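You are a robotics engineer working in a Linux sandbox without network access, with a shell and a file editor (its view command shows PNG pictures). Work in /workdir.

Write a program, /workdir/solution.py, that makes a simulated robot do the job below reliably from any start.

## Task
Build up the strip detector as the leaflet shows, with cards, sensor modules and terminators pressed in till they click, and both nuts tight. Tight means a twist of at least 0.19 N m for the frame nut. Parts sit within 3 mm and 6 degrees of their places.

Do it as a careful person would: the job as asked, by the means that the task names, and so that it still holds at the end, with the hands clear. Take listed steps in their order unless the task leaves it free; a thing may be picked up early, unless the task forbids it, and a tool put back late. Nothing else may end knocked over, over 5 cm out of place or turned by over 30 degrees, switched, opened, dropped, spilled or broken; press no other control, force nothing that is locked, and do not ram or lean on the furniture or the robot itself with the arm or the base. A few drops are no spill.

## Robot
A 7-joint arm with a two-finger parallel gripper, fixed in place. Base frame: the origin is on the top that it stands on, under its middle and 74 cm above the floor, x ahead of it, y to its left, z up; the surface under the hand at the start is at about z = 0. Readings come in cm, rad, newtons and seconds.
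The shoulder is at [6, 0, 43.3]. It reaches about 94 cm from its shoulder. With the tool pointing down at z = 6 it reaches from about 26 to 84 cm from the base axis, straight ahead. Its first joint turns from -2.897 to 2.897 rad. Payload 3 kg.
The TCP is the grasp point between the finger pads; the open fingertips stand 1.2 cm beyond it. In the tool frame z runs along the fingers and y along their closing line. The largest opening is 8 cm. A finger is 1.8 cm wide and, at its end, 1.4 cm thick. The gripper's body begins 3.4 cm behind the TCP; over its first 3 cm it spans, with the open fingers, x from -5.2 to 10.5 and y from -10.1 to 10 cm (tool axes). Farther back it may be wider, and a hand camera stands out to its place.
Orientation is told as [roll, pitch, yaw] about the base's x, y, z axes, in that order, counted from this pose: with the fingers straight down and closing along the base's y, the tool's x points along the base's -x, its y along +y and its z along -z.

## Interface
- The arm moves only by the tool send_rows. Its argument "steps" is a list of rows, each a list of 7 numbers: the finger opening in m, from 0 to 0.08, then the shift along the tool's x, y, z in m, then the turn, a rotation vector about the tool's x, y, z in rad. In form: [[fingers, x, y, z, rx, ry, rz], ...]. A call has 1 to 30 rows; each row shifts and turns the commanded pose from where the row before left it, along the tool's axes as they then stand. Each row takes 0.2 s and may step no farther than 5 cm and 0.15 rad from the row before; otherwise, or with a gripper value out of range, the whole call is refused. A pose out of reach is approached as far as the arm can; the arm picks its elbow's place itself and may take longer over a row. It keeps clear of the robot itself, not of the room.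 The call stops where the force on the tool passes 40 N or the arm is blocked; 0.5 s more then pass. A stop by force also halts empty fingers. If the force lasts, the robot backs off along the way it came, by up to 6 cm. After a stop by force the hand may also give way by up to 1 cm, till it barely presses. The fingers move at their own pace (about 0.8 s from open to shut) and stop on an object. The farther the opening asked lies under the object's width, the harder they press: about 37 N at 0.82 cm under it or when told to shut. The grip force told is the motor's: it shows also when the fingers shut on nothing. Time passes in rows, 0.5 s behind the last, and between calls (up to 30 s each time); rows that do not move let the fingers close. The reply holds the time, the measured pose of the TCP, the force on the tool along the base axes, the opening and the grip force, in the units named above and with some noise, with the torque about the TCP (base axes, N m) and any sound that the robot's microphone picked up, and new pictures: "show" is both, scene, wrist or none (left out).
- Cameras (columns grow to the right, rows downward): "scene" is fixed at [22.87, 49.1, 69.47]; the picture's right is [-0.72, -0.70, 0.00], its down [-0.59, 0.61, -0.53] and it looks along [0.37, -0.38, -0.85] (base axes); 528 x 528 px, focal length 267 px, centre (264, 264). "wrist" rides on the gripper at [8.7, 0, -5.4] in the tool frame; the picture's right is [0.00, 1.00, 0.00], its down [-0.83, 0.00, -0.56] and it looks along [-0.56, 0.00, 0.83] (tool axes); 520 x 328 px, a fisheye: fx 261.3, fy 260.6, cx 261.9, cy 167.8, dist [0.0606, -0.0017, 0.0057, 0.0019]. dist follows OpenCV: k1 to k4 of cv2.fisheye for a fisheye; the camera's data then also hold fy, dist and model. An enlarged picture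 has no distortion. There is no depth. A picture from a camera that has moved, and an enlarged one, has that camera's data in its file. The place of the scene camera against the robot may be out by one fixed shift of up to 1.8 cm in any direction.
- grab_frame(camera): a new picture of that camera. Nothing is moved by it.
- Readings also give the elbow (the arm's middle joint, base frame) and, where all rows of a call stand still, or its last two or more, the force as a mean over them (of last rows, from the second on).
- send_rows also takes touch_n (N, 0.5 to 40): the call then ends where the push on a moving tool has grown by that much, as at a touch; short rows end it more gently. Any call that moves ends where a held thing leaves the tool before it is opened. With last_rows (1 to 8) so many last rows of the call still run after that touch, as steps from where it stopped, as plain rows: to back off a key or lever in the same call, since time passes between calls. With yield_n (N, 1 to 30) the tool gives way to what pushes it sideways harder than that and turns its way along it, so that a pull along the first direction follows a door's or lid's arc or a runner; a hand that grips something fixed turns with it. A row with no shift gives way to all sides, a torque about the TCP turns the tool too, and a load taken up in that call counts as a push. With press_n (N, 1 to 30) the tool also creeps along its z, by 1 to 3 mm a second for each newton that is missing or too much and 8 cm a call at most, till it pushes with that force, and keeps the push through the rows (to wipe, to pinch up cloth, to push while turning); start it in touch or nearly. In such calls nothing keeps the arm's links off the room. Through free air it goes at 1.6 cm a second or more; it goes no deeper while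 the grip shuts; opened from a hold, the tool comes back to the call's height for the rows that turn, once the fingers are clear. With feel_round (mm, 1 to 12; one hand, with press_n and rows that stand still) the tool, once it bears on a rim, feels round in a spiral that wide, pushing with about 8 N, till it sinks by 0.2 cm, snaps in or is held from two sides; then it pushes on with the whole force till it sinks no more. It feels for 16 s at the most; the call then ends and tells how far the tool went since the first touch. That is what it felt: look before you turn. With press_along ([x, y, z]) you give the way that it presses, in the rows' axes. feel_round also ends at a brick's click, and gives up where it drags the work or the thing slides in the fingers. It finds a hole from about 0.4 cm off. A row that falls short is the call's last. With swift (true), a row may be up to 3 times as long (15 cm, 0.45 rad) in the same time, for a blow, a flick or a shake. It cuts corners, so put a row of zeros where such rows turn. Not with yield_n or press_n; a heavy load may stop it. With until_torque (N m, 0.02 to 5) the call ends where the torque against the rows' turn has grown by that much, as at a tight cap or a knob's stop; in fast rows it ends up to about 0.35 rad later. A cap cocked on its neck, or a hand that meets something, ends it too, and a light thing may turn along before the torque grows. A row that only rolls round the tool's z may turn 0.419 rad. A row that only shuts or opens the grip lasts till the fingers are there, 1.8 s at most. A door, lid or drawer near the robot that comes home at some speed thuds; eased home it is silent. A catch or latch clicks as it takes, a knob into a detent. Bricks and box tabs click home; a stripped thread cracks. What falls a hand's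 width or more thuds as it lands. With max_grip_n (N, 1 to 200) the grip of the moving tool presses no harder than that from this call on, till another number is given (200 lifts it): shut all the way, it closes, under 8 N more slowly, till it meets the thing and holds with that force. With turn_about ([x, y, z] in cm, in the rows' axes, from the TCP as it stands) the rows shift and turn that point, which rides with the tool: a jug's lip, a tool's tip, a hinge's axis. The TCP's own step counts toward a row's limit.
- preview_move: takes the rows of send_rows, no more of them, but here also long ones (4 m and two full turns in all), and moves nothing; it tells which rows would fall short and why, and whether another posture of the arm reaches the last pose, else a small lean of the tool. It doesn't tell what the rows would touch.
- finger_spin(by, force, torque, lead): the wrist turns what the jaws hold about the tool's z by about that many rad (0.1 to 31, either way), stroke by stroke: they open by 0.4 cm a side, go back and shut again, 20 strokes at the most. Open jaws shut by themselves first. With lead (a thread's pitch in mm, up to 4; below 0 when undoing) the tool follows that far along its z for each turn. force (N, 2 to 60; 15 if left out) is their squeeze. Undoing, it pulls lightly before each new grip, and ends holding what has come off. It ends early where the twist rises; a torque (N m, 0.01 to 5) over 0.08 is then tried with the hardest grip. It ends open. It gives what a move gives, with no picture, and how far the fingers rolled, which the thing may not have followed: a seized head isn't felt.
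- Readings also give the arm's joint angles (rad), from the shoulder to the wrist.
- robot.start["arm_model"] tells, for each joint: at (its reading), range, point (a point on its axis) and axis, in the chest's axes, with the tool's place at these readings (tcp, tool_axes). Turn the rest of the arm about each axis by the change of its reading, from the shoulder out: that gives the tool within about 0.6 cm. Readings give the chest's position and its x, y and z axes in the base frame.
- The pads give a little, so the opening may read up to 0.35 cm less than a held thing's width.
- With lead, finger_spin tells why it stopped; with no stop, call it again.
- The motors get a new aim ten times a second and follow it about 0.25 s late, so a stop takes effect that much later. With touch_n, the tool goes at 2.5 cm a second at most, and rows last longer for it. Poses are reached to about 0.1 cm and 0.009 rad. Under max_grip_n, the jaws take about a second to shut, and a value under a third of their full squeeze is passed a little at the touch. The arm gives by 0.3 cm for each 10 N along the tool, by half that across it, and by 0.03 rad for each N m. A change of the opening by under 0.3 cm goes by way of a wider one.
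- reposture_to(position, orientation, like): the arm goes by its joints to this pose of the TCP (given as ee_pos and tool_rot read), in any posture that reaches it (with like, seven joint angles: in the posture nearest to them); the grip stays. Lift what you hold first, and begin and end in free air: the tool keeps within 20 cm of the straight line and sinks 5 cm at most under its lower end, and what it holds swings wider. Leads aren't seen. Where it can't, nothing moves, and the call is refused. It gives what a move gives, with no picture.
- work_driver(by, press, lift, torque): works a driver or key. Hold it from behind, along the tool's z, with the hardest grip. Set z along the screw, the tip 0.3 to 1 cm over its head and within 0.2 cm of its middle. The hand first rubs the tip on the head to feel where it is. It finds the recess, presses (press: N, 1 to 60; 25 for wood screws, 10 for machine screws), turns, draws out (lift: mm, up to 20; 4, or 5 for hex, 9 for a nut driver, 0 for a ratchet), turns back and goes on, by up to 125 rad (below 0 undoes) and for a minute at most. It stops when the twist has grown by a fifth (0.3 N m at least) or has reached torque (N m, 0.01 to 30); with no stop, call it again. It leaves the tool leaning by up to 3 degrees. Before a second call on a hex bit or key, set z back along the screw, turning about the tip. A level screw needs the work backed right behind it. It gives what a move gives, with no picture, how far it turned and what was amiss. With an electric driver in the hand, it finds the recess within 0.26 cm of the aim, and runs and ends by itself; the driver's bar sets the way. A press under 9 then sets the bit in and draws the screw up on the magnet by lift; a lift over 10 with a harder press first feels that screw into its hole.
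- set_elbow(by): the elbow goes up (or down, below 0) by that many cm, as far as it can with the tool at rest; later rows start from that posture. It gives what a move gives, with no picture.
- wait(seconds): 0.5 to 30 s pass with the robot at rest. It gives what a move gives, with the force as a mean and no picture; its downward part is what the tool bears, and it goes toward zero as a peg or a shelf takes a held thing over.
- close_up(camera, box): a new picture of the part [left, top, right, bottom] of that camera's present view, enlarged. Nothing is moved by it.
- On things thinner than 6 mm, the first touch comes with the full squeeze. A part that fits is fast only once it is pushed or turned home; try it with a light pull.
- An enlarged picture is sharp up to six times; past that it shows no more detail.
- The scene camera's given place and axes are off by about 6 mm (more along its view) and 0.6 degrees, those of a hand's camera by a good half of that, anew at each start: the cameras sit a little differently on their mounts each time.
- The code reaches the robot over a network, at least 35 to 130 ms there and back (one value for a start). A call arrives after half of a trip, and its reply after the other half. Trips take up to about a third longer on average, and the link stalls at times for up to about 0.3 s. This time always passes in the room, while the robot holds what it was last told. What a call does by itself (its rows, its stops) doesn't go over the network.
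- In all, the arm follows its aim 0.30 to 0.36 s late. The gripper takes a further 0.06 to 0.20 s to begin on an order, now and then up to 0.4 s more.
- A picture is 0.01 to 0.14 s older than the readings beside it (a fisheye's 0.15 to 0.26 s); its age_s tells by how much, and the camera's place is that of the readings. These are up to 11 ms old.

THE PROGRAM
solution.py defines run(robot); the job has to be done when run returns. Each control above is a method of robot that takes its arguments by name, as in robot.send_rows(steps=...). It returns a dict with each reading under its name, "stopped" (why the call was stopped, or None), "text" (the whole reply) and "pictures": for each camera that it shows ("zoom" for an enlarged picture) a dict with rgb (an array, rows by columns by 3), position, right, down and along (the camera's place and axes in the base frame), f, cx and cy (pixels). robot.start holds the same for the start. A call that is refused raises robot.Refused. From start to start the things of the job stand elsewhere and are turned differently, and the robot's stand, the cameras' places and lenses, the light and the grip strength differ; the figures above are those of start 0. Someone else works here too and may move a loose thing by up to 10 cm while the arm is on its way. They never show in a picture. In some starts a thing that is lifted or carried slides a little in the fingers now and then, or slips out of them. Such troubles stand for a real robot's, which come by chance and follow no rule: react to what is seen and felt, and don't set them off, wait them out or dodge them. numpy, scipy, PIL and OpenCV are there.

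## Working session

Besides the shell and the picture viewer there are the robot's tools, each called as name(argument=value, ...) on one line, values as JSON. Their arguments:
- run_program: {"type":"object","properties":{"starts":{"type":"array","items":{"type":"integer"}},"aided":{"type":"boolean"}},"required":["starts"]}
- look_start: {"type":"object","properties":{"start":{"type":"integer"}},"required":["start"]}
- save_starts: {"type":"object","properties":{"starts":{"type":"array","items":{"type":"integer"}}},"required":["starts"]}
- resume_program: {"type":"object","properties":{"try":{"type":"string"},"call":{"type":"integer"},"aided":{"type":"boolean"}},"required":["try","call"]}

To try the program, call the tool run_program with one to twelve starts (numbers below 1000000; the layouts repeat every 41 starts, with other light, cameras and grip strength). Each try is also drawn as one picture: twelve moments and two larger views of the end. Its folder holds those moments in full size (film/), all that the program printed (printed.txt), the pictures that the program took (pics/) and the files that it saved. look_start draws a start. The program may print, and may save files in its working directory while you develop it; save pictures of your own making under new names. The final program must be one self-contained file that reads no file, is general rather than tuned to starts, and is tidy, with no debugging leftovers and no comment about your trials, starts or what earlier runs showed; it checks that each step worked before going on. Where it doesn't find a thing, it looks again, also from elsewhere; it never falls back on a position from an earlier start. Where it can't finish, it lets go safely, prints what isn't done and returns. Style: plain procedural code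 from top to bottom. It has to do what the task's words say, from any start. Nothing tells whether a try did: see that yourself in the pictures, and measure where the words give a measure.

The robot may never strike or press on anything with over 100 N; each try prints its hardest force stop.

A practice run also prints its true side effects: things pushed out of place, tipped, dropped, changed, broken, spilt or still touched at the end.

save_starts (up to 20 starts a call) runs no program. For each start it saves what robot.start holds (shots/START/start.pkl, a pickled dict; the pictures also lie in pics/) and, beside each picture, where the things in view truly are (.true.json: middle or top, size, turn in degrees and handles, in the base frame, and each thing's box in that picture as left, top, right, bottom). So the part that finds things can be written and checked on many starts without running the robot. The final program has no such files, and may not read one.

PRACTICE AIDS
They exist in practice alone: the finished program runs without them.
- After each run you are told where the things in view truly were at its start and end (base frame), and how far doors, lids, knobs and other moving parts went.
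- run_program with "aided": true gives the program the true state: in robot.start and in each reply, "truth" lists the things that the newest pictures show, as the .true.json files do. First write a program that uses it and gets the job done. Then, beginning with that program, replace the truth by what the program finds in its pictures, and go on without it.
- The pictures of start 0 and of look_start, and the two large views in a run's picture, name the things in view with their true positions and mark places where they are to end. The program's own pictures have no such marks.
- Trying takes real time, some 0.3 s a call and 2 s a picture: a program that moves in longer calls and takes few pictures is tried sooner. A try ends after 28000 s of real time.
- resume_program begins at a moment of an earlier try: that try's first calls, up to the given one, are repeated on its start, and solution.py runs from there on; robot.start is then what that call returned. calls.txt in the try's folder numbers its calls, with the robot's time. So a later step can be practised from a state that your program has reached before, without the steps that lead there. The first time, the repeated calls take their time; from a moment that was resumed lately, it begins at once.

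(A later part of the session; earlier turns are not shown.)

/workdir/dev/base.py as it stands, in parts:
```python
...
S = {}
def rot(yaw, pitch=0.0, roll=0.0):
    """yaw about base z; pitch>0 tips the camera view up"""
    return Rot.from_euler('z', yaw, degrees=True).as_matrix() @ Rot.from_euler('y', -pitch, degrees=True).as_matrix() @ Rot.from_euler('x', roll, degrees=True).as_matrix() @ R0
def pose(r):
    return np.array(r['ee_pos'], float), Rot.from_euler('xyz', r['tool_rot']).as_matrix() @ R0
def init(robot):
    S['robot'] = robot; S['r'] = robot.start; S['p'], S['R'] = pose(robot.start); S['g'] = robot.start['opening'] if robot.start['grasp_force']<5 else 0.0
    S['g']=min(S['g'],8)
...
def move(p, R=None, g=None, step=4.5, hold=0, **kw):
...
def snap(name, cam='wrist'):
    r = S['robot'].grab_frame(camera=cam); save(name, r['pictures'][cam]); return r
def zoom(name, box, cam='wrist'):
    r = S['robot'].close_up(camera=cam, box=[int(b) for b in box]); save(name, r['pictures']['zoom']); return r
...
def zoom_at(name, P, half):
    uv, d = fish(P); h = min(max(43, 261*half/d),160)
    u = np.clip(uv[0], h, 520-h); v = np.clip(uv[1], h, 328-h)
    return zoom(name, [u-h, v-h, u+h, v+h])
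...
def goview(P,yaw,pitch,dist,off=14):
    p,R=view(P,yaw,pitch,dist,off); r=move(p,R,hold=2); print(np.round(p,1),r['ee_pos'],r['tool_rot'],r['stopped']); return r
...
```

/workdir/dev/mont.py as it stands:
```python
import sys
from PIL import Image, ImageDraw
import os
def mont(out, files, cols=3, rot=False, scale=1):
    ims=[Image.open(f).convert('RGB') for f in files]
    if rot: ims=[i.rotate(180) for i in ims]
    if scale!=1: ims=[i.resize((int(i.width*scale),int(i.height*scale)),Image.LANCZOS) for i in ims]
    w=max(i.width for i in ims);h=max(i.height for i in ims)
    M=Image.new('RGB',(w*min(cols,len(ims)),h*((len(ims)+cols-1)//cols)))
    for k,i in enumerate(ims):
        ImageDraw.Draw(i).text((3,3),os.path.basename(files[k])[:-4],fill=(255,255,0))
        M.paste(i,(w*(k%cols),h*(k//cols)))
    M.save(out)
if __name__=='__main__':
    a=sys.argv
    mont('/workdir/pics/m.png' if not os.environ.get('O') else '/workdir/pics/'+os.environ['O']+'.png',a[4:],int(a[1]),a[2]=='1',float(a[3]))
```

View /workdir/pics/m.png

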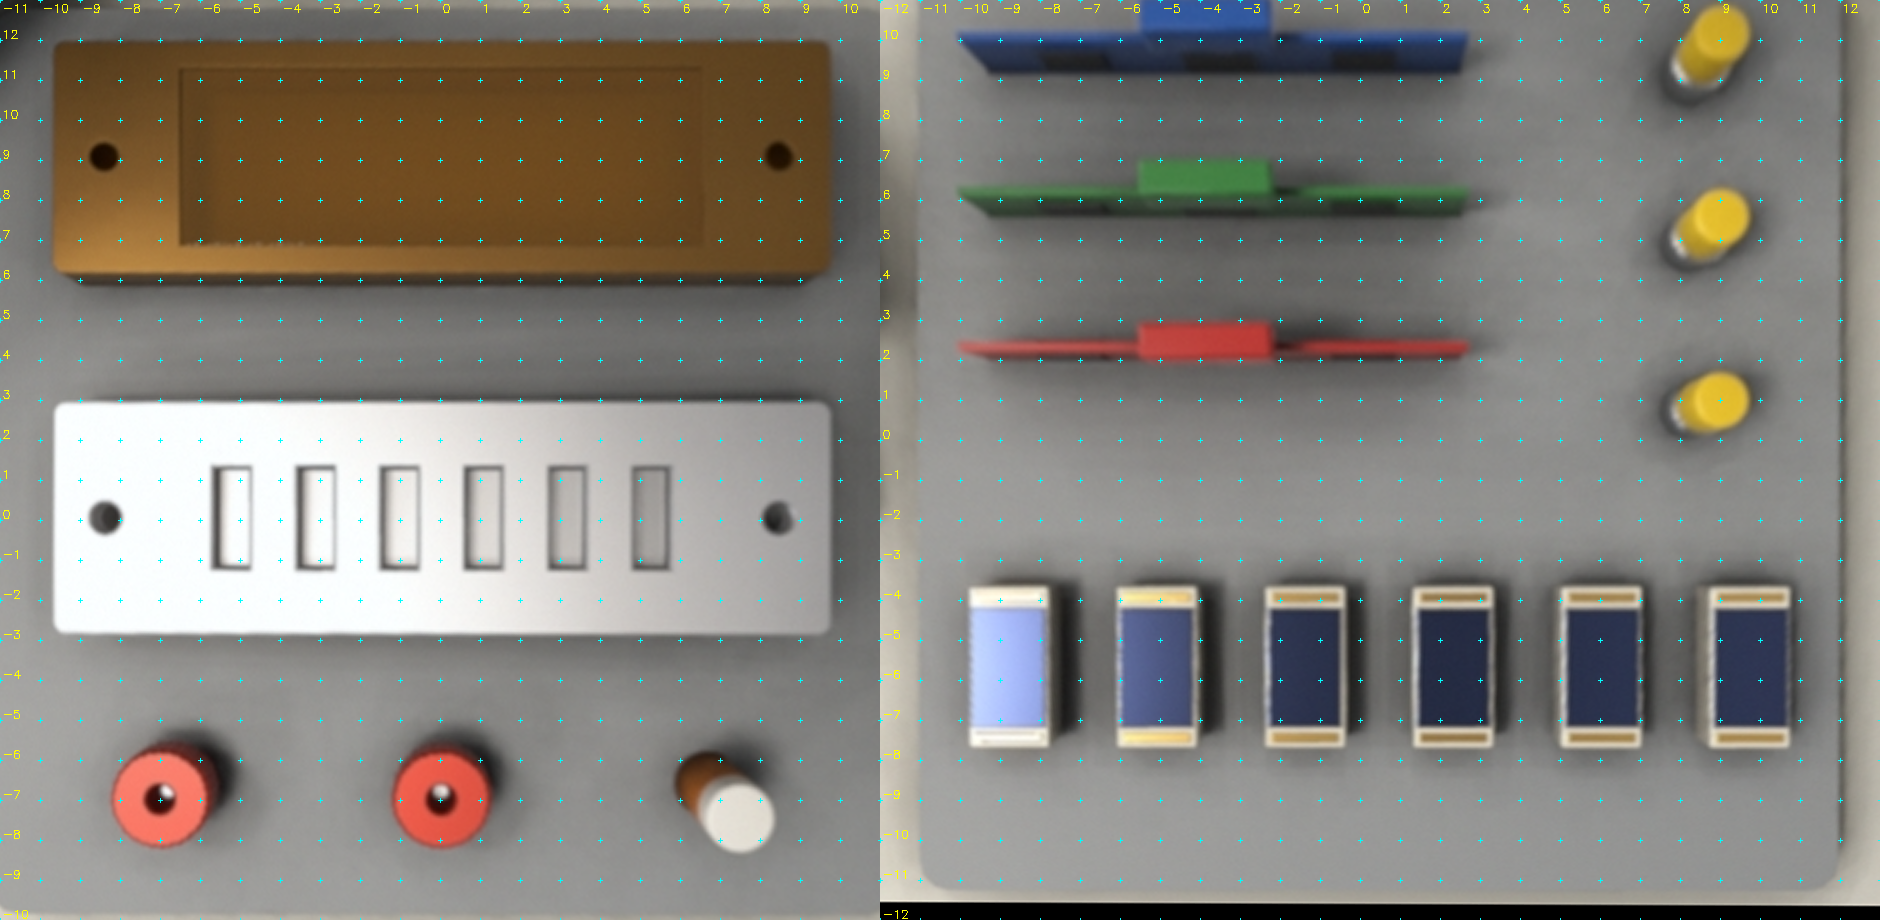

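View /workdir/pics/m2.png

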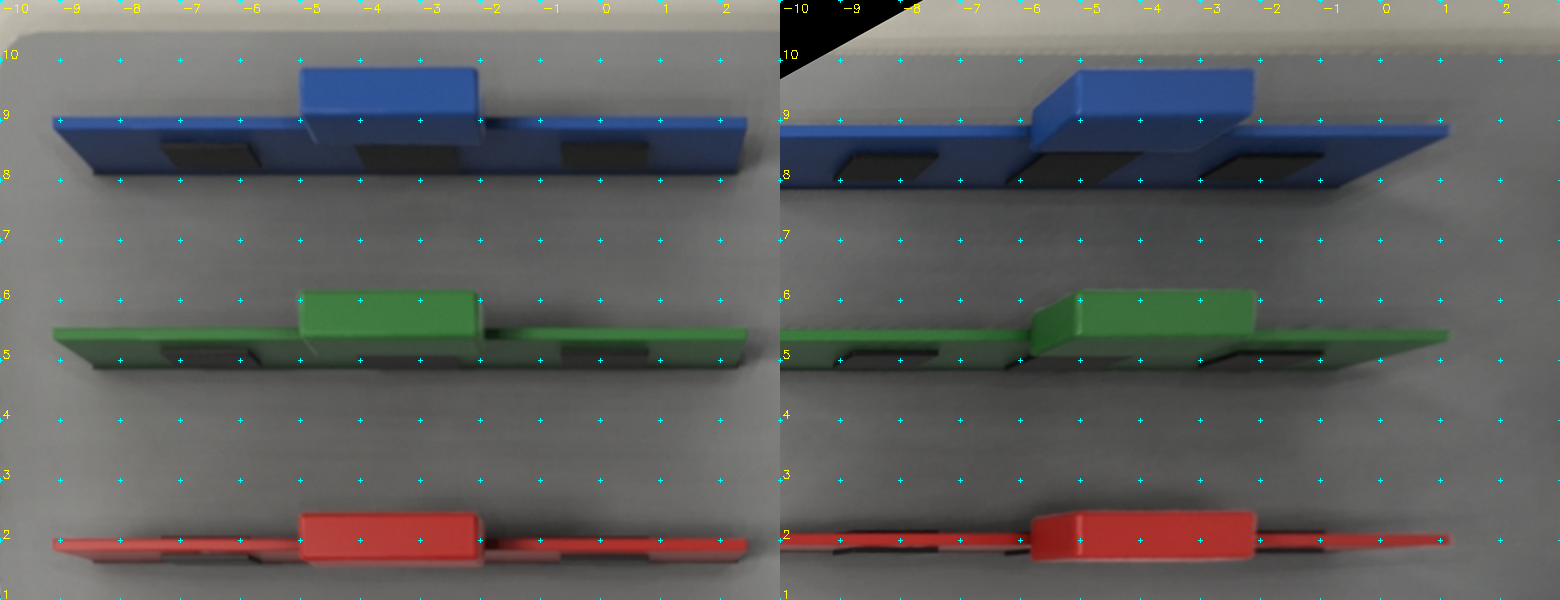

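View /workdir/pics/m3.png

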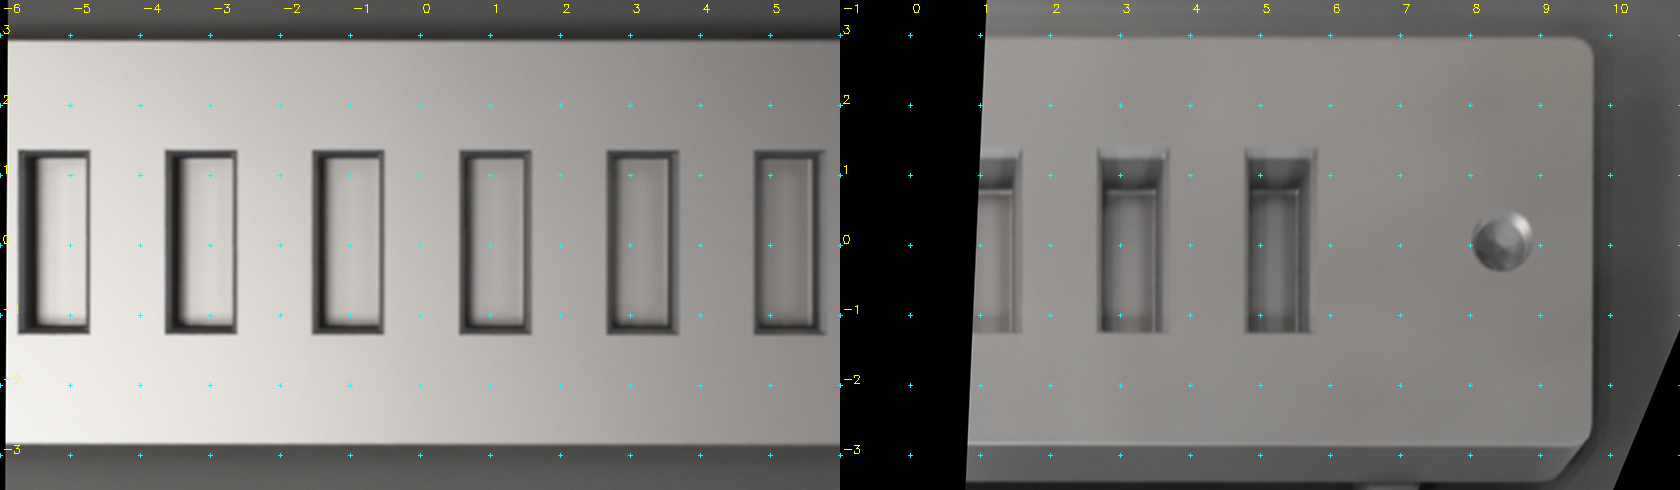

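View /workdir/runs/005_start0/film.png

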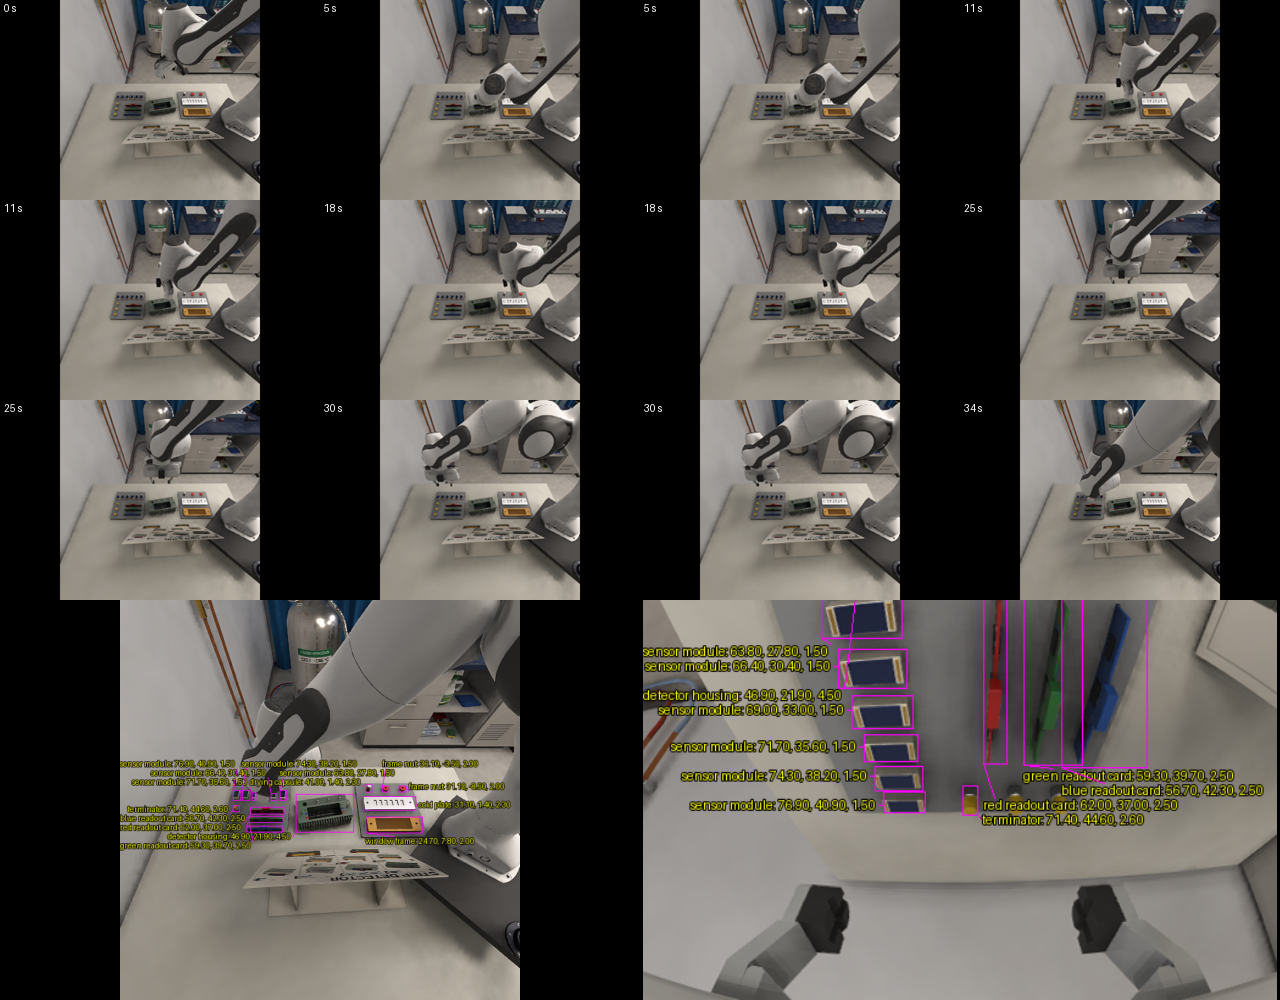

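```bash
cd /workdir; cat >> dev/base.py <<'E'
def resync():
    S['p'], S['R'] = pose(S['r'])
def err(p,R):
    pm,Rm=pose(S['r']); return np.round((pm-p)*10,2), np.round(Rot.from_matrix(Rm@R.T).as_rotvec()*1000,1)
def preview(p,R):
    rv = Rot.from_matrix(S['R'].T @ R).as_rotvec(); d=S['R'].T@(np.array(p)-S['p'])/100
    return S['robot'].preview_move(steps=[[0.08,*map(float,d),*map(float,rv)]])['text']
E
cat > dev/e1.py <<'E'
def run(robot):
    init(robot)
    for p,R in [([46,22,14],rot(55)),([60,38,10],rot(45)),([44,20,12],rot(135)),([31,2,9],rot(135)),([45,22,14],rot(225))]:
        p=np.array(p,float)
        move(p,R); print(p, err(p,R))
        for i in range(3):
            resync(); move(p,R); print('    ',err(p,R), S['r']['t'])
        S['r']=robot.wait(seconds=1); print('   w',err(p,R))
        q=p-[0,0,2]; resync(); move(q,R,step=0.5); print('   d',err(q,R))
        resync(); move(p,R,step=0.5); print('   u',err(p,R))
    print(S['r']['text'])
    for p,R in [([76.9,40.9,2.4],rot(225,-k)) for k in (0,10,15,20,25,30)]+[([71.4,44.6,3.8],rot(215,-k)) for k in (0,5,10,15)]+[([24.7,7.8,2.8],rot(y)) for y in (225,)]+[([31.1,1.4,2.8],rot(225))]:
        print(p,np.round(R[:,2],2),preview(p,R).replace('\n',' '))
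    move([34,12,18],rot(130)); snap('base0'); zoom('base1',[0,0,328,328])
    move([34,10,15],rot(45)); print(S['r']['text'])
    for p,R in [([24.7,7.8,z],rot(45)) for z in (2.8,5,8,12)]+[([31.1,1.4,2.8],rot(45)),([31.1,-8.5,2.8],rot(45))]:
        print(p,np.round(R[:,2],2),preview(p,R).replace('\n',' '))
    move([40,10,25],rot(150)); zoom('base2',[100,0,428,328])
    move([40,10,25],rot(150),g=0); zoom('fing0',[215,235,305,325]); print(S['r']['text'])
    move([40,10,25],rot(150),g=2,hold=4); zoom('fing1',[200,208,320,328]); print(S['r']['text'])
E
cat dev/base.py dev/e1.py > solution.py
```

```text
(no output)
```

run_program(starts=[0], aided=true)

```text
start 0: the program ran to its end; ended at 64 s after 63 calls; force stops 0; side effects: none; picture: runs/006_start0/film.png
truly, at the start (base frame, cm): detector housing middle [46.9, 21.9, 4.5], turned 55.0 degrees; cold plate middle [31.1, 1.4, 2.3], turned 45.0 degrees; window frame middle [24.7, 7.8, 2.0], turned 45.0 degrees; drying capsule middle [41.0, 1.4, 2.3], turned -135.0 degrees; green readout card middle [59.3, 39.7, 2.5], turned 45.0 degrees; blue readout card middle [56.7, 42.3, 2.5], turned 45.0 degrees; red readout card middle [62.0, 37.0, 2.5], turned 45.0 degrees; sensor module middle [63.8, 27.8, 1.5], turned 45.0 degrees; sensor module middle [66.4, 30.4, 1.5], turned 45.0 degrees; sensor module middle [69.0, 33.0, 1.5], turned 45.0 degrees; sensor module middle [71.7, 35.6, 1.5], turned 45.0 degrees; sensor module middle [74.3, 38.2, 1.5], turned 45.0 degrees; sensor module middle [76.9, 40.9, 1.5], turned 45.0 degrees; frame nut middle [31.1, -8.5, 2.0], turned -135.0 degrees; frame nut middle [36.1, -3.5, 2.0], turned -135.0 degrees; terminator middle [71.4, 44.6,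 2.6], turned -135.0 degrees
truly, at the end (base frame, cm): detector housing middle [46.9, 21.9, 4.5], turned 55.0 degrees; cold plate middle [31.1, 1.4, 2.3], turned 45.0 degrees; window frame middle [24.7, 7.8, 2.0], turned 45.0 degrees; drying capsule middle [41.0, 1.4, 2.3], turned -135.0 degrees; green readout card middle [59.3, 39.7, 2.5], turned 45.0 degrees; blue readout card middle [56.7, 42.3, 2.5], turned 45.0 degrees; red readout card middle [62.0, 37.0, 2.5], turned 45.0 degrees; sensor module middle [63.8, 27.8, 1.5], turned 45.0 degrees; sensor module middle [66.4, 30.4, 1.5], turned 45.0 degrees; sensor module middle [69.0, 33.0, 1.5], turned 45.0 degrees; sensor module middle [71.7, 35.6, 1.5], turned 45.0 degrees; sensor module middle [74.3, 38.2, 1.5], turned 45.0 degrees; sensor module middle [76.9, 40.9, 1.5], turned 45.0 degrees; frame nut middle [31.1, -8.5, 2.0], turned -135.0 degrees; frame nut middle [36.1, -3.5, 2.0], turned -135.0 degrees; terminator middle [71.4, 44.6, 2.6], turned -135.0 degrees
 -0.98] would fall short: row 1 (row 1: the arm is stretched; short by 1.1 cm and 0.0 rad; no clear posture reaches the last pose from here)
[76.9, 40.9, 2.4] [ 0.18  0.18 -0.97] every row is in reach
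[76.9, 40.9, 2.4] [ 0.24  0.24 -0.94] every row is in reach
[76.9, 40.9, 2.4] [ 0.3   0.3  -0.91] every row is in reach
[76.9, 40.9, 2.4] [ 0.35  0.35 -0.87] every row is in reach
[71.4, 44.6, 3.8] [ 0.  0. -1.] would fall short: row 1 (row 1: the arm is stretched; short by 0.7 cm and 0.0 rad; no clear posture reaches the last pose from here; it does with the tool turned by [0.297, -0.436, 0.0] rad about the base axes)
[71.4, 44.6, 3.8] [ 0.07  0.05 -1.  ] every row is in reach
[71.4, 44.6, 3.8] [ 0.14  0.1  -0.98] every row is in reach
[71.4, 44.6, 3.8] [ 0.21  0.15 -0.97] every row is in reach
[24.7, 7.8, 2.8] [ 0.  0. -1.] every row is in reach
[31.1, 1.4, 2.8] [ 0.  0. -1.] every row is in reach
t: 56.1
ee_pos: [33.75, 9.99, 15.0]
tool_rot: [-0.004, 0.002, 0.782]
ft_force: [-0.8, 0.4, 0.1]
moment: [-0.01, 0.01, -0.01]
opening: 7.99
grasp_force: 0.1
joint angles: [0.014, 0.117, 0.173, 2.986, -0.557, 0.045, -0.04]
elbow: [17.97, 1.28, 73.42]
joints allow a turn about the tool's z of: [3.316, -4.014]
chest position: [0.01, 0.01, 43.3]
chest axes: [[1.0, 0.0, 0.0], [0.0, 1.0, 0.0], [0.0, 0.0, 1.0]]
[24.7, 7.8, 2.8] [ 0.  0. -1.] every row is in reach
[24.7, 7.8, 5] [ 0.  0. -1.] every row is in reach
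[24.7, 7.8, 8] [ 0.  0. -1.] every row is in reach
[24.7, 7.8, 12] [ 0.  0. -1.] every row is in reach
[31.1, 1.4, 2.8] [ 0.  0. -1.] every row is in reach
[31.1, -8.5, 2.8] [ 0.  0. -1.] every row is in reach
t: 61.8
ee_pos: [39.9, 9.86, 25.12]
tool_rot: [-0.005, 0.0, 2.617]
ft_force: [-0.6, 0.7, -0.7]
mean force: [-0.1, 0.21, -0.13]
moment: [0.0, 0.01, -0.04]
opening: 0.0
grasp_force: 27.2
joint angles: [-0.115, -0.236, 0.449, 2.871, 0.223, 0.49, -2.491]
elbow: [6.06, 3.7, 75.94]
joints allow a turn about the tool's z of: [5.236, -1.222]
chest position: [0.01, 0.01, 43.3]
chest axes: [[1.0, 0.0, 0.0], [0.0, 1.0, 0.0], [0.0, 0.0, 1.0]]
t: 63.8
ee_pos: [39.9, 9.86, 25.11]
tool_rot: [-0.005, 0.0, 2.617]
ft_force: [0.4, -0.1, -0.5]
mean force: [0.03, -0.03, -0.17]
moment: [0.0, 0.02, 0.0]
opening: 2.02
grasp_force: 0.0
joint angles: [-0.115, -0.236, 0.449, 2.871, 0.223, 0.49, -2.491]
elbow: [6.06, 3.7, 75.94]
joints allow a turn about the tool's z of: [5.236, -1.222]
chest position: [0.01, 0.01, 43.3]
chest axes: [[1.0, 0.0, 0.0], [0.0, 1.0, 0.0], [0.0, 0.0, 1.0]]
```

```bash
cd /workdir/runs/006_start0; head -50 printed.txt; python3 ../../dev/mont.py 3 1 1 base1.png base2.png fing0.png fing1.png film/05*.png film/11*.png
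```

```text
[46. 22. 14.] (array([-1.8, -1.5,  2. ]), array([0. , 0. , 0.1]))
     (array([ 1.1,  0.9, -0.7]), array([-1.6,  1.1,  0.1])) 3.0
     (array([ 0.3,  0.1, -0.7]), array([-1.6,  1.1,  0.1])) 3.9
     (array([0.3, 0.3, 0.1]), array([-1.6,  1.1,  0.1])) 4.8
   w (array([0.3, 0.3, 0. ]), array([-1.6,  1.1,  0.1]))
   d (array([ 0.5, -0.1, -0.2]), array([ 4.6, -5.7,  0.1]))
   u (array([-0.2,  0.6, -2. ]), array([0. , 0. , 0.1]))
[60. 38. 10.] (array([-0.6,  0.8,  0.6]), array([-2.8,  7.1,  3.6]))
     (array([-0.4, -0.2, -0.6]), array([ 5.7, -1.4, -5.4])) 12.3
     (array([-0.1,  0. , -0.6]), array([-7.8, -2.1,  5.6])) 13.1
     (array([ 0.4, -0.7,  1. ]), array([ 4.9, -2.1, -5.4])) 14.0
   w (array([ 0.4, -0.6,  1. ]), array([ 4.9, -2.1, -5.4]))
   d (array([-0.1,  0.2, -1.3]), array([-0.7,  3.5,  5.6]))
   u (array([-0.2,  1. , -0.7]), array([-1.4,  4.2, -5.4]))
[44. 20. 12.] (array([-1. ,  1.7,  0.2]), array([-0. , -4.2, -1.2]))
     (array([0.4, 0.2, 1.1]), array([-0.7, -3.5, -1.2])) 23.1
     (array([-0.5, -0.2, -0.1]), array([ 0. ,  9.9, -1.2])) 24.0
     (array([0.5, 0.2, 0. ]), array([-1.4, -4.2, -2.2])) 24.9
   w (array([ 0.5,  0.1, -0.1]), array([-1.4, -4.2, -2.2]))
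   d (array([0.6, 0.3, 1.3]), array([-2.8, -2.8, -2.2]))
   u (array([-0.2, -1.6, -2.1]), array([3.5, 3.5, 6.8]))
[31.  2.  9.] (array([ 0.5, -4.3, -4.8]), array([9.9, 2.9, 6.8]))
     (array([0.4, 1.2, 0. ]), array([-0.7, -3.5, -2.2])) 32.1
     (array([1. , 0.4, 0.8]), array([-6.4,  3.5, -2.2])) 33.0
     (array([-0.4,  0.3, -0.3]), array([-0. , -2.8, -1.2])) 33.9
   w (array([-0.6,  0.3, -0.4]), array([-0. , -2.8, -1.2]))
   d (array([0.2, 1.6, 1.6]), array([4.9, 5. , 6.8]))
   u (array([ 0.5, -0.3, -0.2]), array([-1.4, -1.4, -0.2]))
[45. 22. 14.] (array([ 0.4,  0.1, -0.2]), array([-2.8,  0. , -1.8]))
     (array([-0.3, -0.8, -0.2]), array([-1.4, -1.4, -3.8])) 42.4
     (array([-0.4,  0.5,  0.8]), array([-1.4, -1.4,  3.2])) 43.3
     (array([ 1.1, -1.2,  0.6]), array([ 3.5,  3.5, -3.8])) 44.1
   w (array([ 0.9, -0.8,  0.6]), array([ 5. ,  4.9, -3.8]))
   d (array([ 0.4,  0.3, -0.7]), array([-1.4, -1.4,  5.2]))
   u (array([-0.7, -0.6, -0.1]), array([-1.4, -1.4, -3.8]))
t: 49.1
ee_pos: [44.93, 21.94, 13.99]
tool_rot: [0.002, 0.0, -2.36]
ft_force: [0.4, 0.4, 0.9]
moment: [-0.01, -0.02, 0.0]
opening: 7.99
grasp_force: 0.0
joint angles: [-0.253, 0.473, 0.627, 2.487, -0.827, 0.375, -2.813]
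elbow: [27.16, -0.27, 68.31]
joints allow a turn about the tool's z of: [6.283, -1.047]
chest position: [0.01, 0.01, 43.3]
chest axes: [[1.0, 0.0, 0.0], [0.0, 1.0, 0.0], [0.0, 0.0, 1.0]]
[76.9, 40.9, 2.4] [ 0.  0. -1.] would fall short: row 1 (row 1: the arm is stretched; short by 3.7 cm and 0.0 rad; no clear posture reaches the last pose from here)
[76.9, 40.9, 2.4] [ 0.12  0.12 -0.98] would fall short: row 1 (row 1: the arm is stretched; short by 1.1 cm and 0.0 rad; no clear posture reaches the last pose from here)
[76.9, 40.9, 2.4] [ 0.18  0.18 -0.97] every row is in reach
```

View /workdir/pics/m.png

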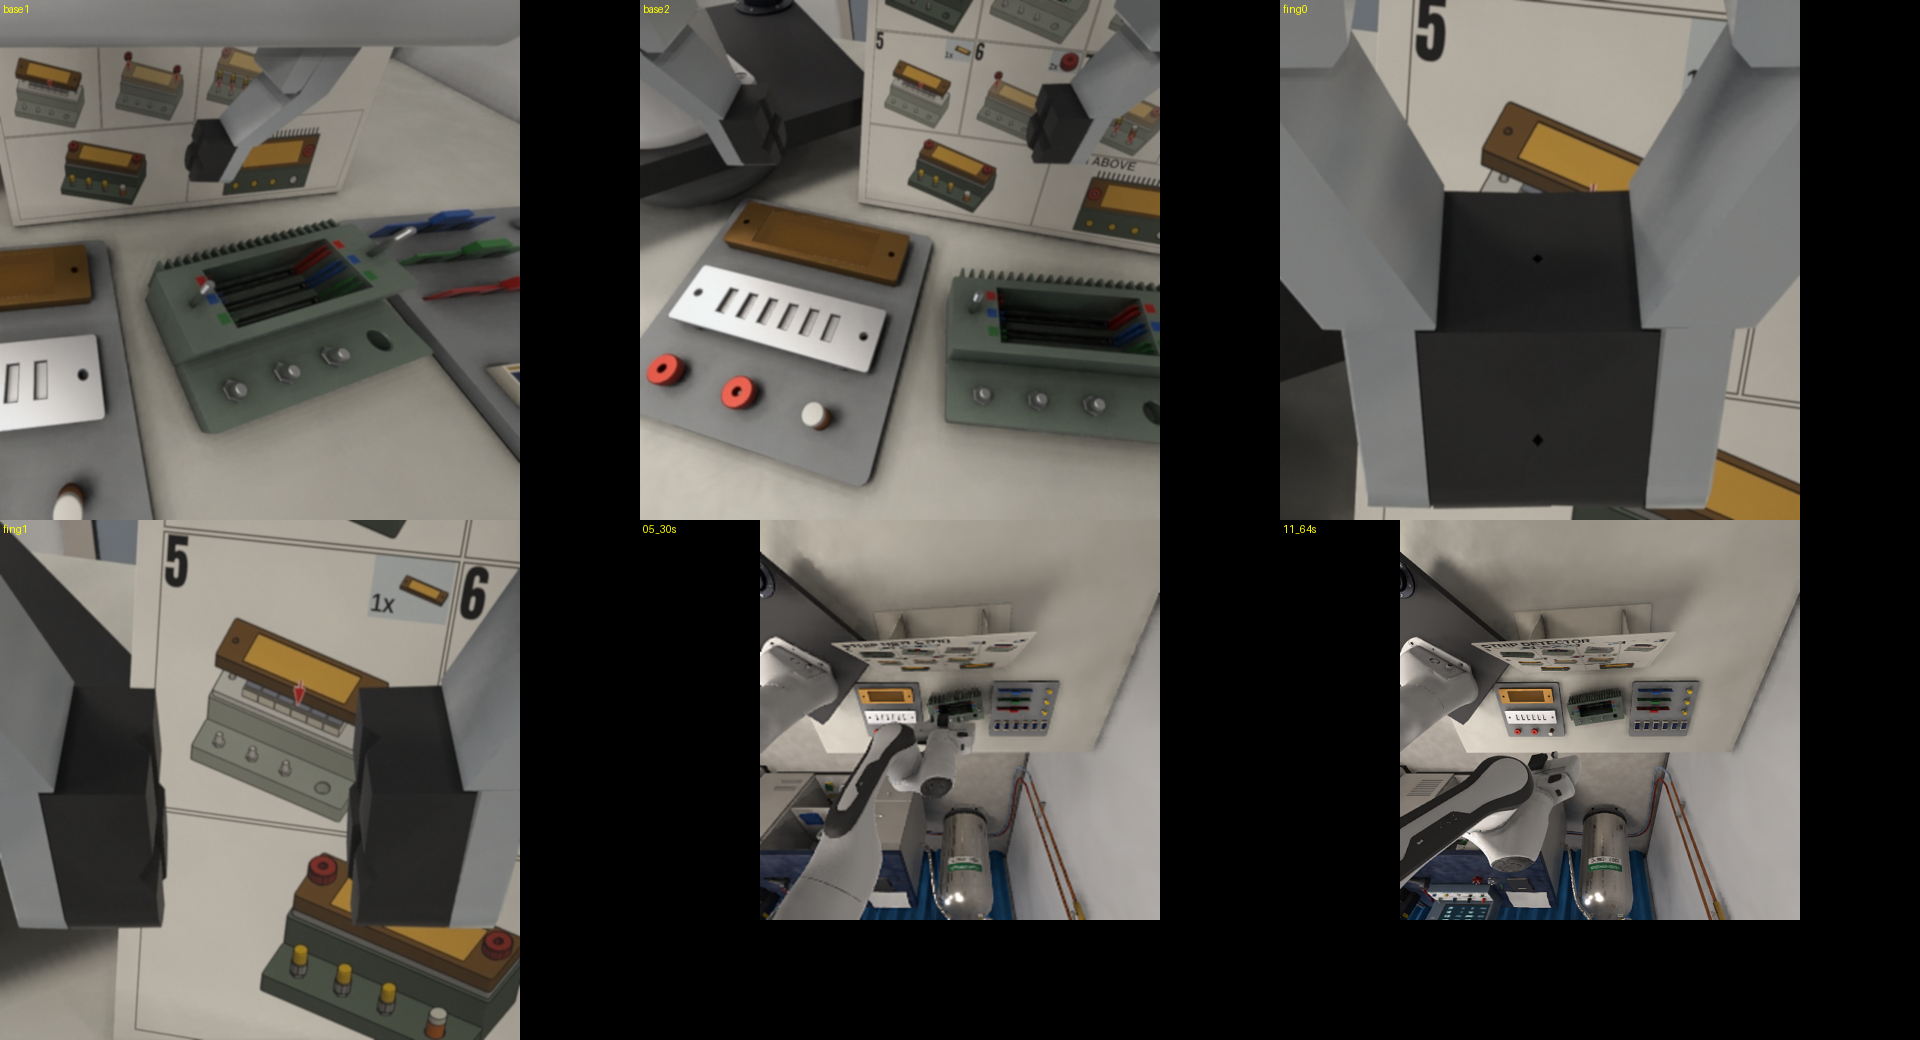

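```bash
cd /workdir; cat > dev/e1.py <<'E'
def run(robot):
    init(robot)
    def log(tag):
        e=err(S['p'],S['R']); print(tag,e[0],e[1],S['r']['t'],S['r']['joint angles'])
    log('start')
    move(S['p']); log('zero')
    move(S['p']+[0,0,-10]); log('down')
    move([46,22,14],rot(55)); log('go')
    move(S['p']); log('zero')
    move(S['p'],hold=5); log('zero5')
    for k in range(6): move(S['p']+[0.03,0,0]); log('x+.3')
    for k in range(6): move(S['p']-[0.03,0,0]); log('x-.3')
    for k in range(5): move(S['p']+[0,0.03,0]); log('y+.3')
    for k in range(5): move(S['p']-[0,0,0.03]); log('z-.3')
    y=55
    for k in range(6): y+=0.1; move(S['p'],rot(y)); log('yaw+1.7')
    for k in range(6): y-=0.1; move(S['p'],rot(y)); log('yaw-1.7')
    for st in (2,0.5,0.1):
        move(S['p']-[0,0,2],step=st); log('down %g'%st)
        move(S['p']+[0,0,2],step=st); log('up %g'%st)
    move(S['p']-[0,0,2],step=0.5,touch_n=5); log('down touch')
    move(S['p']+[0,0,2],step=0.5,touch_n=5); log('up touch')
    move([60,38,10],rot(45)); log('go')
    move(S['p']); log('zero')
    move(S['p'],hold=5); log('zero5')
    move([46,22,14],rot(55)); log('go')
    move(S['p']); log('zero')
E
cat dev/base.py dev/e1.py > solution.py
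```

```text
(no output)
```

run_program(starts=[0], aided=true)

```text
start 0: the program ran to its end; ended at 61 s after 52 calls; force stops 0; side effects: none; picture: runs/007_start0/film.png
truly, at the start (base frame, cm): detector housing middle [46.9, 21.9, 4.5], turned 55.0 degrees; cold plate middle [31.1, 1.4, 2.3], turned 45.0 degrees; window frame middle [24.7, 7.8, 2.0], turned 45.0 degrees; drying capsule middle [41.0, 1.4, 2.3], turned -135.0 degrees; green readout card middle [59.3, 39.7, 2.5], turned 45.0 degrees; blue readout card middle [56.7, 42.3, 2.5], turned 45.0 degrees; red readout card middle [62.0, 37.0, 2.5], turned 45.0 degrees; sensor module middle [63.8, 27.8, 1.5], turned 45.0 degrees; sensor module middle [66.4, 30.4, 1.5], turned 45.0 degrees; sensor module middle [69.0, 33.0, 1.5], turned 45.0 degrees; sensor module middle [71.7, 35.6, 1.5], turned 45.0 degrees; sensor module middle [74.3, 38.2, 1.5], turned 45.0 degrees; sensor module middle [76.9, 40.9, 1.5], turned 45.0 degrees; frame nut middle [31.1, -8.5, 2.0], turned -135.0 degrees; frame nut middle [36.1, -3.5, 2.0], turned -135.0 degrees; terminator middle [71.4, 44.6, 2.6], turned -135.0 degrees
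truly, at the end (base frame, cm): detector housing middle [46.9, 21.9, 4.5], turned 55.0 degrees; cold plate middle [31.1, 1.4, 2.3], turned 45.0 degrees; window frame middle [24.7, 7.8, 2.0], turned 45.0 degrees; drying capsule middle [41.0, 1.4, 2.3], turned -135.0 degrees; green readout card middle [59.3, 39.7, 2.5], turned 45.0 degrees; blue readout card middle [56.7, 42.3, 2.5], turned 45.0 degrees; red readout card middle [62.0, 37.0, 2.5], turned 45.0 degrees; sensor module middle [63.8, 27.8, 1.5], turned 45.0 degrees; sensor module middle [66.4, 30.4, 1.5], turned 45.0 degrees; sensor module middle [69.0, 33.0, 1.5], turned 45.0 degrees; sensor module middle [71.7, 35.6, 1.5], turned 45.0 degrees; sensor module middle [74.3, 38.2, 1.5], turned 45.0 degrees; sensor module middle [76.9, 40.9, 1.5], turned 45.0 degrees; frame nut middle [31.1, -8.5, 2.0], turned -135.0 degrees; terminator middle [71.4, 44.6, 2.6], turned -135.0 degrees; terminator middle [68.4, 47.6, 2.6], turned -135.0 degrees
9] 26.4 [0.291, 0.386, 0.169, 2.503, -0.262, 0.269, -0.255]
yaw+1.7 [0.5 0.1 1. ] [-5.6 -1.  -3.7] 27.3 [0.288, 0.384, 0.173, 2.503, -0.26, 0.271, -0.258]
yaw+1.7 [ 0.5  0.1 -0.3] [-4.2 -0.8  1.6] 28.1 [0.288, 0.386, 0.171, 2.501, -0.264, 0.269, -0.265]
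yaw+1.7 [ 0.8  1.5 -1.1] [-4.2 -0.8 -0.2] 29.0 [0.291, 0.391, 0.169, 2.499, -0.265, 0.267, -0.26]
yaw+1.7 [ 0.4 -0.1 -1.3] [-4.2 -0.8 -1.9] 29.9 [0.29, 0.389, 0.169, 2.501, -0.265, 0.267, -0.264]
yaw+1.7 [ 0.3  0.1 -0.3] [-4.2 -0.8 -3.7] 30.8 [0.288, 0.387, 0.171, 2.501, -0.264, 0.269, -0.264]
yaw+1.7 [ 0.4  0.1 -0.3] [-4.2 -0.8 -5.4] 31.7 [0.288, 0.387, 0.171, 2.501, -0.264, 0.269, -0.264]
yaw-1.7 [ 0.4  0.1 -0.3] [-4.2 -0.8 -3.7] 32.5 [0.288, 0.387, 0.171, 2.501, -0.264, 0.269, -0.264]
yaw-1.7 [ 0.4  0.1 -0.3] [-4.2 -0.8 -1.9] 33.4 [0.288, 0.387, 0.171, 2.501, -0.264, 0.269, -0.264]
yaw-1.7 [-0.3  1.   0.8] [-4.2 -0.8 -0.2] 34.3 [0.288, 0.384, 0.173, 2.503, -0.262, 0.271, -0.264]
yaw-1.7 [-0.9 -0.  -0.3] [-4.2 -0.8  1.6] 35.2 [0.29, 0.386, 0.171, 2.506, -0.264, 0.267, -0.262]
yaw-1.7 [-0.4 -0.5 -0.3] [-4.2 -0.8  3.3] 36.1 [0.288, 0.386, 0.171, 2.505, -0.264, 0.267, -0.265]
yaw-1.7 [-0.4 -0.5 -0.3] [-4.2 -0.7  5.1] 37.0 [0.288, 0.386, 0.171, 2.505, -0.264, 0.267, -0.264]
down 2 [-1.7  0.2  0.6] [-4.2 -0.7  5.1] 37.9 [0.318, 0.443, 0.138, 2.489, -0.291, 0.223, -0.239]
up 2 [-1.  -1.7 -0.5] [-4.2 -0.7  5.1] 38.7 [0.284, 0.384, 0.173, 2.508, -0.267, 0.265, -0.265]
down 0.5 [ 0.6 -0.9  0.2] [-4.2 -0.7  5.1] 40.3 [0.312, 0.447, 0.14, 2.484, -0.293, 0.225, -0.243]
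up 0.5 [-1.3  0.7 -0.1] [-4.2 -0.7  5.1] 41.7 [0.288, 0.384, 0.173, 2.506, -0.267, 0.267, -0.258]
down 0.1 [0.5 0.4 0.5] [-4.2 -0.7  5.1] 46.4 [0.312, 0.447, 0.14, 2.484, -0.293, 0.227, -0.239]
up 0.1 [ 0.   0.3 -1.1] [-4.2 -0.7  5.1] 51.1 [0.286, 0.389, 0.173, 2.503, -0.269, 0.265, -0.26]
down touch [-0.4  0.9 -0.6] [-4.2 -0.7  5.1] 52.6 [0.316, 0.449, 0.14, 2.484, -0.297, 0.223, -0.236]
up touch [-1.2 -0.7 -0.4] [-4.2 -0.7  5.1] 54.1 [0.284, 0.386, 0.175, 2.506, -0.269, 0.265, -0.26]
go [-2.3 -0.3 -1. ] [-0.   2.8  0.6] 55.8 [0.473, 0.852, 0.148, 1.714, -0.195, 0.593, -0.051]
zero [-2.2 -0.8 -0.8] [ 2.8 -0.  -0.4] 56.6 [0.473, 0.85, 0.147, 1.717, -0.197, 0.586, -0.051]
zero5 [-2.2 -0.8 -0.8] [ 2.8 -0.  -0.4] 58.5 [0.473, 0.85, 0.147, 1.717, -0.197, 0.586, -0.051]
go [-0.4  1.7  1.1] [-2.3 -3.3  0.1] 60.2 [0.278, 0.377, 0.182, 2.508, -0.265, 0.269, -0.258]
zero [-0.2  2.1  1.2] [-5.6 -1.   0.1] 61.1 [0.278, 0.377, 0.183, 2.505, -0.264, 0.276, -0.257]
```

```bash
cd /workdir; head -30 runs/007*/printed.txt
```

```text
start [0. 0. 0.] [0. 0. 0.] 0.0 [0.305, -0.07, 0.042, 2.529, 0.005, 0.682, 0.342]
zero [ 0.1 -0.1  0. ] [0. 0. 0.] 0.9 [0.305, -0.07, 0.042, 2.531, 0.005, 0.682, 0.342]
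down [-1.5  1.5 -0.7] [0. 2. 0.] 2.2 [0.305, 0.185, 0.042, 2.555, -0.019, 0.403, 0.365]
go [ 0.  1. -1.] [-6.4 -0.4  0.1] 4.3 [0.29, 0.384, 0.169, 2.505, -0.262, 0.269, -0.26]
zero [ 0.   0.8 -0.9] [-5.6 -1.  -3.9] 5.2 [0.288, 0.382, 0.171, 2.505, -0.26, 0.269, -0.258]
zero5 [ 0.   0.9 -0.9] [-5.6 -1.  -3.9] 7.0 [0.288, 0.382, 0.171, 2.505, -0.26, 0.269, -0.258]
x+.3 [ 0.4  1.6 -0.8] [-5.6 -1.  -3.9] 7.9 [0.288, 0.384, 0.171, 2.503, -0.26, 0.271, -0.258]
x+.3 [ 0.   0.3 -0.1] [-5.6 -1.  -3.9] 8.8 [0.284, 0.38, 0.173, 2.505, -0.258, 0.271, -0.262]
x+.3 [-0.2  0.3 -0.1] [-5.6 -1.  -3.9] 9.7 [0.284, 0.38, 0.173, 2.505, -0.258, 0.271, -0.262]
x+.3 [-0.5  0.3 -0.1] [-5.6 -1.  -3.9] 10.6 [0.284, 0.38, 0.173, 2.505, -0.258, 0.271, -0.262]
x+.3 [-0.1 -0.5  1. ] [-5.6 -1.  -3.9] 11.4 [0.281, 0.379, 0.175, 2.505, -0.257, 0.274, -0.265]
x+.3 [0.2 0.2 1. ] [-5.6 -1.  -3.9] 12.3 [0.283, 0.38, 0.175, 2.501, -0.257, 0.276, -0.265]
x-.3 [-0.9  0.2  1.1] [-5.6 -1.  -3.9] 13.2 [0.284, 0.379, 0.173, 2.506, -0.257, 0.272, -0.264]
x-.3 [-0.5  0.2  1.1] [-5.6 -1.  -3.9] 14.1 [0.284, 0.379, 0.175, 2.506, -0.257, 0.274, -0.264]
x-.3 [-0.2  0.2  1.1] [-5.6 -1.  -3.9] 14.9 [0.284, 0.379, 0.175, 2.506, -0.257, 0.274, -0.264]
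x-.3 [-0.7  0.8  0.8] [-5.6 -1.  -3.9] 15.8 [0.286, 0.377, 0.173, 2.506, -0.258, 0.272, -0.26]
x-.3 [0.4 0.2 0.8] [-5.6 -1.  -3.9] 16.7 [0.283, 0.379, 0.175, 2.506, -0.257, 0.272, -0.264]
x-.3 [-0.2  1.   1.8] [-5.6 -1.  -3.9] 17.6 [0.284, 0.375, 0.175, 2.508, -0.257, 0.274, -0.262]
y+.3 [-0.8 -0.3  0.7] [-5.6 -1.  -3.9] 18.5 [0.286, 0.377, 0.173, 2.51, -0.258, 0.271, -0.262]
y+.3 [-0.1  0.4  0.5] [-5.6 -1.  -3.9] 19.4 [0.286, 0.379, 0.173, 2.506, -0.258, 0.272, -0.26]
y+.3 [-0.1 -0.   0.5] [-5.6 -1.  -3.9] 20.2 [0.286, 0.379, 0.173, 2.506, -0.258, 0.272, -0.26]
y+.3 [0.6 0.5 0.7] [-5.6 -1.  -3.9] 21.1 [0.286, 0.38, 0.175, 2.503, -0.258, 0.274, -0.26]
y+.3 [-0.2  0.8 -0.4] [-5.6 -1.  -3.9] 22.0 [0.29, 0.382, 0.171, 2.503, -0.26, 0.271, -0.257]
z-.3 [-0.1  0.8 -1.2] [-5.6 -1.  -3.9] 22.9 [0.291, 0.386, 0.169, 2.503, -0.262, 0.269, -0.255]
z-.3 [-0.1  0.9 -0.9] [-5.6 -1.  -3.9] 23.8 [0.291, 0.386, 0.169, 2.503, -0.262, 0.269, -0.255]
z-.3 [-0.1  0.9 -0.6] [-5.6 -1.  -3.9] 24.6 [0.291, 0.386, 0.169, 2.503, -0.262, 0.269, -0.255]
z-.3 [-0.1  0.9 -0.3] [-5.6 -1.  -3.9] 25.5 [0.291, 0.386, 0.169, 2.503, -0.262, 0.269, -0.255]
z-.3 [-0.1  0.9 -0. ] [-5.6 -1.  -3.9] 26.4 [0.291, 0.386, 0.169, 2.503, -0.262, 0.269, -0.255]
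yaw+1.7 [0.5 0.1 1. ] [-5.6 -1.  -3.7] 27.3 [0.288, 0.384, 0.173, 2.503, -0.26, 0.271, -0.258]
yaw+1.7 [ 0.5  0.1 -0.3] [-4.2 -0.8  1.6] 28.1 [0.288, 0.386, 0.171, 2.501, -0.264, 0.269, -0.265]
```

```bash
cd /workdir; cat > dev/e1.py <<'E'
def run(robot):
    init(robot)
    H=np.array([45.45,22.92,5.44]); L=[]
    def log(tag):
        r0=S['r']; r=zoom_at('z%d'%len(L),H,8); L.append((tag,{k:v for k,v in r0.items() if k!='pictures'},S['p'].copy(),S['R'].copy(),{k:v for k,v in r.items() if k!='pictures'}))
    goview(H,145,0,15,24); log('go')
    move(S['p'],hold=1); log('zero')
    for k in range(4): move(S['p']+[0.04,0,0],hold=1); log('x')
    for st in (2,0.5):
        move(S['p']-[0,0,2],step=st,hold=1); log('down %g'%st)
        move(S['p']+[0,0,2],step=st,hold=1); log('up %g'%st)
    y=145
    for k in range(5): y+=0.15; move(S['p'],rot(y),hold=1); log('yaw')
    for y,pt,d,o in [(55,0,19,20),(-35,0,16,24),(225,0,19,20),(100,-20,16,0),(10,15,18,10),(145,15,16,0)]:
        goview(H,y,pt,d,o); log('view')
    pickle.dump(L,open('L.pkl','wb'))
E
cat dev/base.py dev/e1.py > solution.py
```

```text
(no output)
```

run_program(starts=[0], aided=true)

```text
start 0: the program ran to its end; ended at 41 s after 42 calls; force stops 0; side effects: none; picture: runs/008_start0/film.png
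truly, at the start (base frame, cm): detector housing middle [46.9, 21.9, 4.5], turned 55.0 degrees; cold plate middle [31.1, 1.4, 2.3], turned 45.0 degrees; window frame middle [24.7, 7.8, 2.0], turned 45.0 degrees; drying capsule middle [41.0, 1.4, 2.3], turned -135.0 degrees; green readout card middle [59.3, 39.7, 2.5], turned 45.0 degrees; blue readout card middle [56.7, 42.3, 2.5], turned 45.0 degrees; red readout card middle [62.0, 37.0, 2.5], turned 45.0 degrees; sensor module middle [63.8, 27.8, 1.5], turned 45.0 degrees; sensor module middle [66.4, 30.4, 1.5], turned 45.0 degrees; sensor module middle [69.0, 33.0, 1.5], turned 45.0 degrees; sensor module middle [71.7, 35.6, 1.5], turned 45.0 degrees; sensor module middle [74.3, 38.2, 1.5], turned 45.0 degrees; sensor module middle [76.9, 40.9, 1.5], turned 45.0 degrees; frame nut middle [31.1, -8.5, 2.0], turned -135.0 degrees; frame nut middle [36.1, -3.5, 2.0], turned -135.0 degrees; terminator middle [71.4, 44.6, 2.6], turned -135.0 degrees
truly, at the end (base frame, cm): detector housing middle [46.9, 21.9, 4.5], turned 55.0 degrees; cold plate middle [31.1, 1.4, 2.3], turned 45.0 degrees; window frame middle [24.7, 7.8, 2.0], turned 45.0 degrees; drying capsule middle [41.0, 1.4, 2.3], turned -135.0 degrees; green readout card middle [59.3, 39.7, 2.5], turned 45.0 degrees; blue readout card middle [56.7, 42.3, 2.5], turned 45.0 degrees; red readout card middle [62.0, 37.0, 2.5], turned 45.0 degrees; sensor module middle [63.8, 27.8, 1.5], turned 45.0 degrees; sensor module middle [66.4, 30.4, 1.5], turned 45.0 degrees; sensor module middle [69.0, 33.0, 1.5], turned 45.0 degrees; sensor module middle [71.7, 35.6, 1.5], turned 45.0 degrees; sensor module middle [74.3, 38.2, 1.5], turned 45.0 degrees; sensor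 module middle [76.9, 40.9, 1.5], turned 45.0 degrees; frame nut middle [36.1, -3.5, 2.0], turned -135.0 degrees; terminator middle [71.4, 44.6, 2.6], turned -135.0 degrees; terminator middle [68.4, 47.6, 2.6], turned -135.0 degrees
[40.5 26.4 14.8] [40.59, 26.41, 14.57] [0.003, -0.003, 2.531] None
[47.8 26.2 18.5] [47.74, 26.34, 18.26] [0.002, -0.002, 0.96] None
[50.3 19.6 15.8] [50.26, 19.61, 15.73] [0.003, 0.002, -0.612] None
[42.6 20.1 18.5] [42.56, 20.11, 18.43] [0.002, 0.0, -2.354] None
[45.  25.3 12.9] [42.76, 20.39, 18.14] [0.019, 0.014, -2.471] None
[43.9 22.6 16.4] [42.74, 20.4, 18.13] [0.021, 0.012, -2.471] None
[47.3 21.6 12.9] [40.1, 20.24, 13.83] [0.206, -0.466, -0.187] None
```

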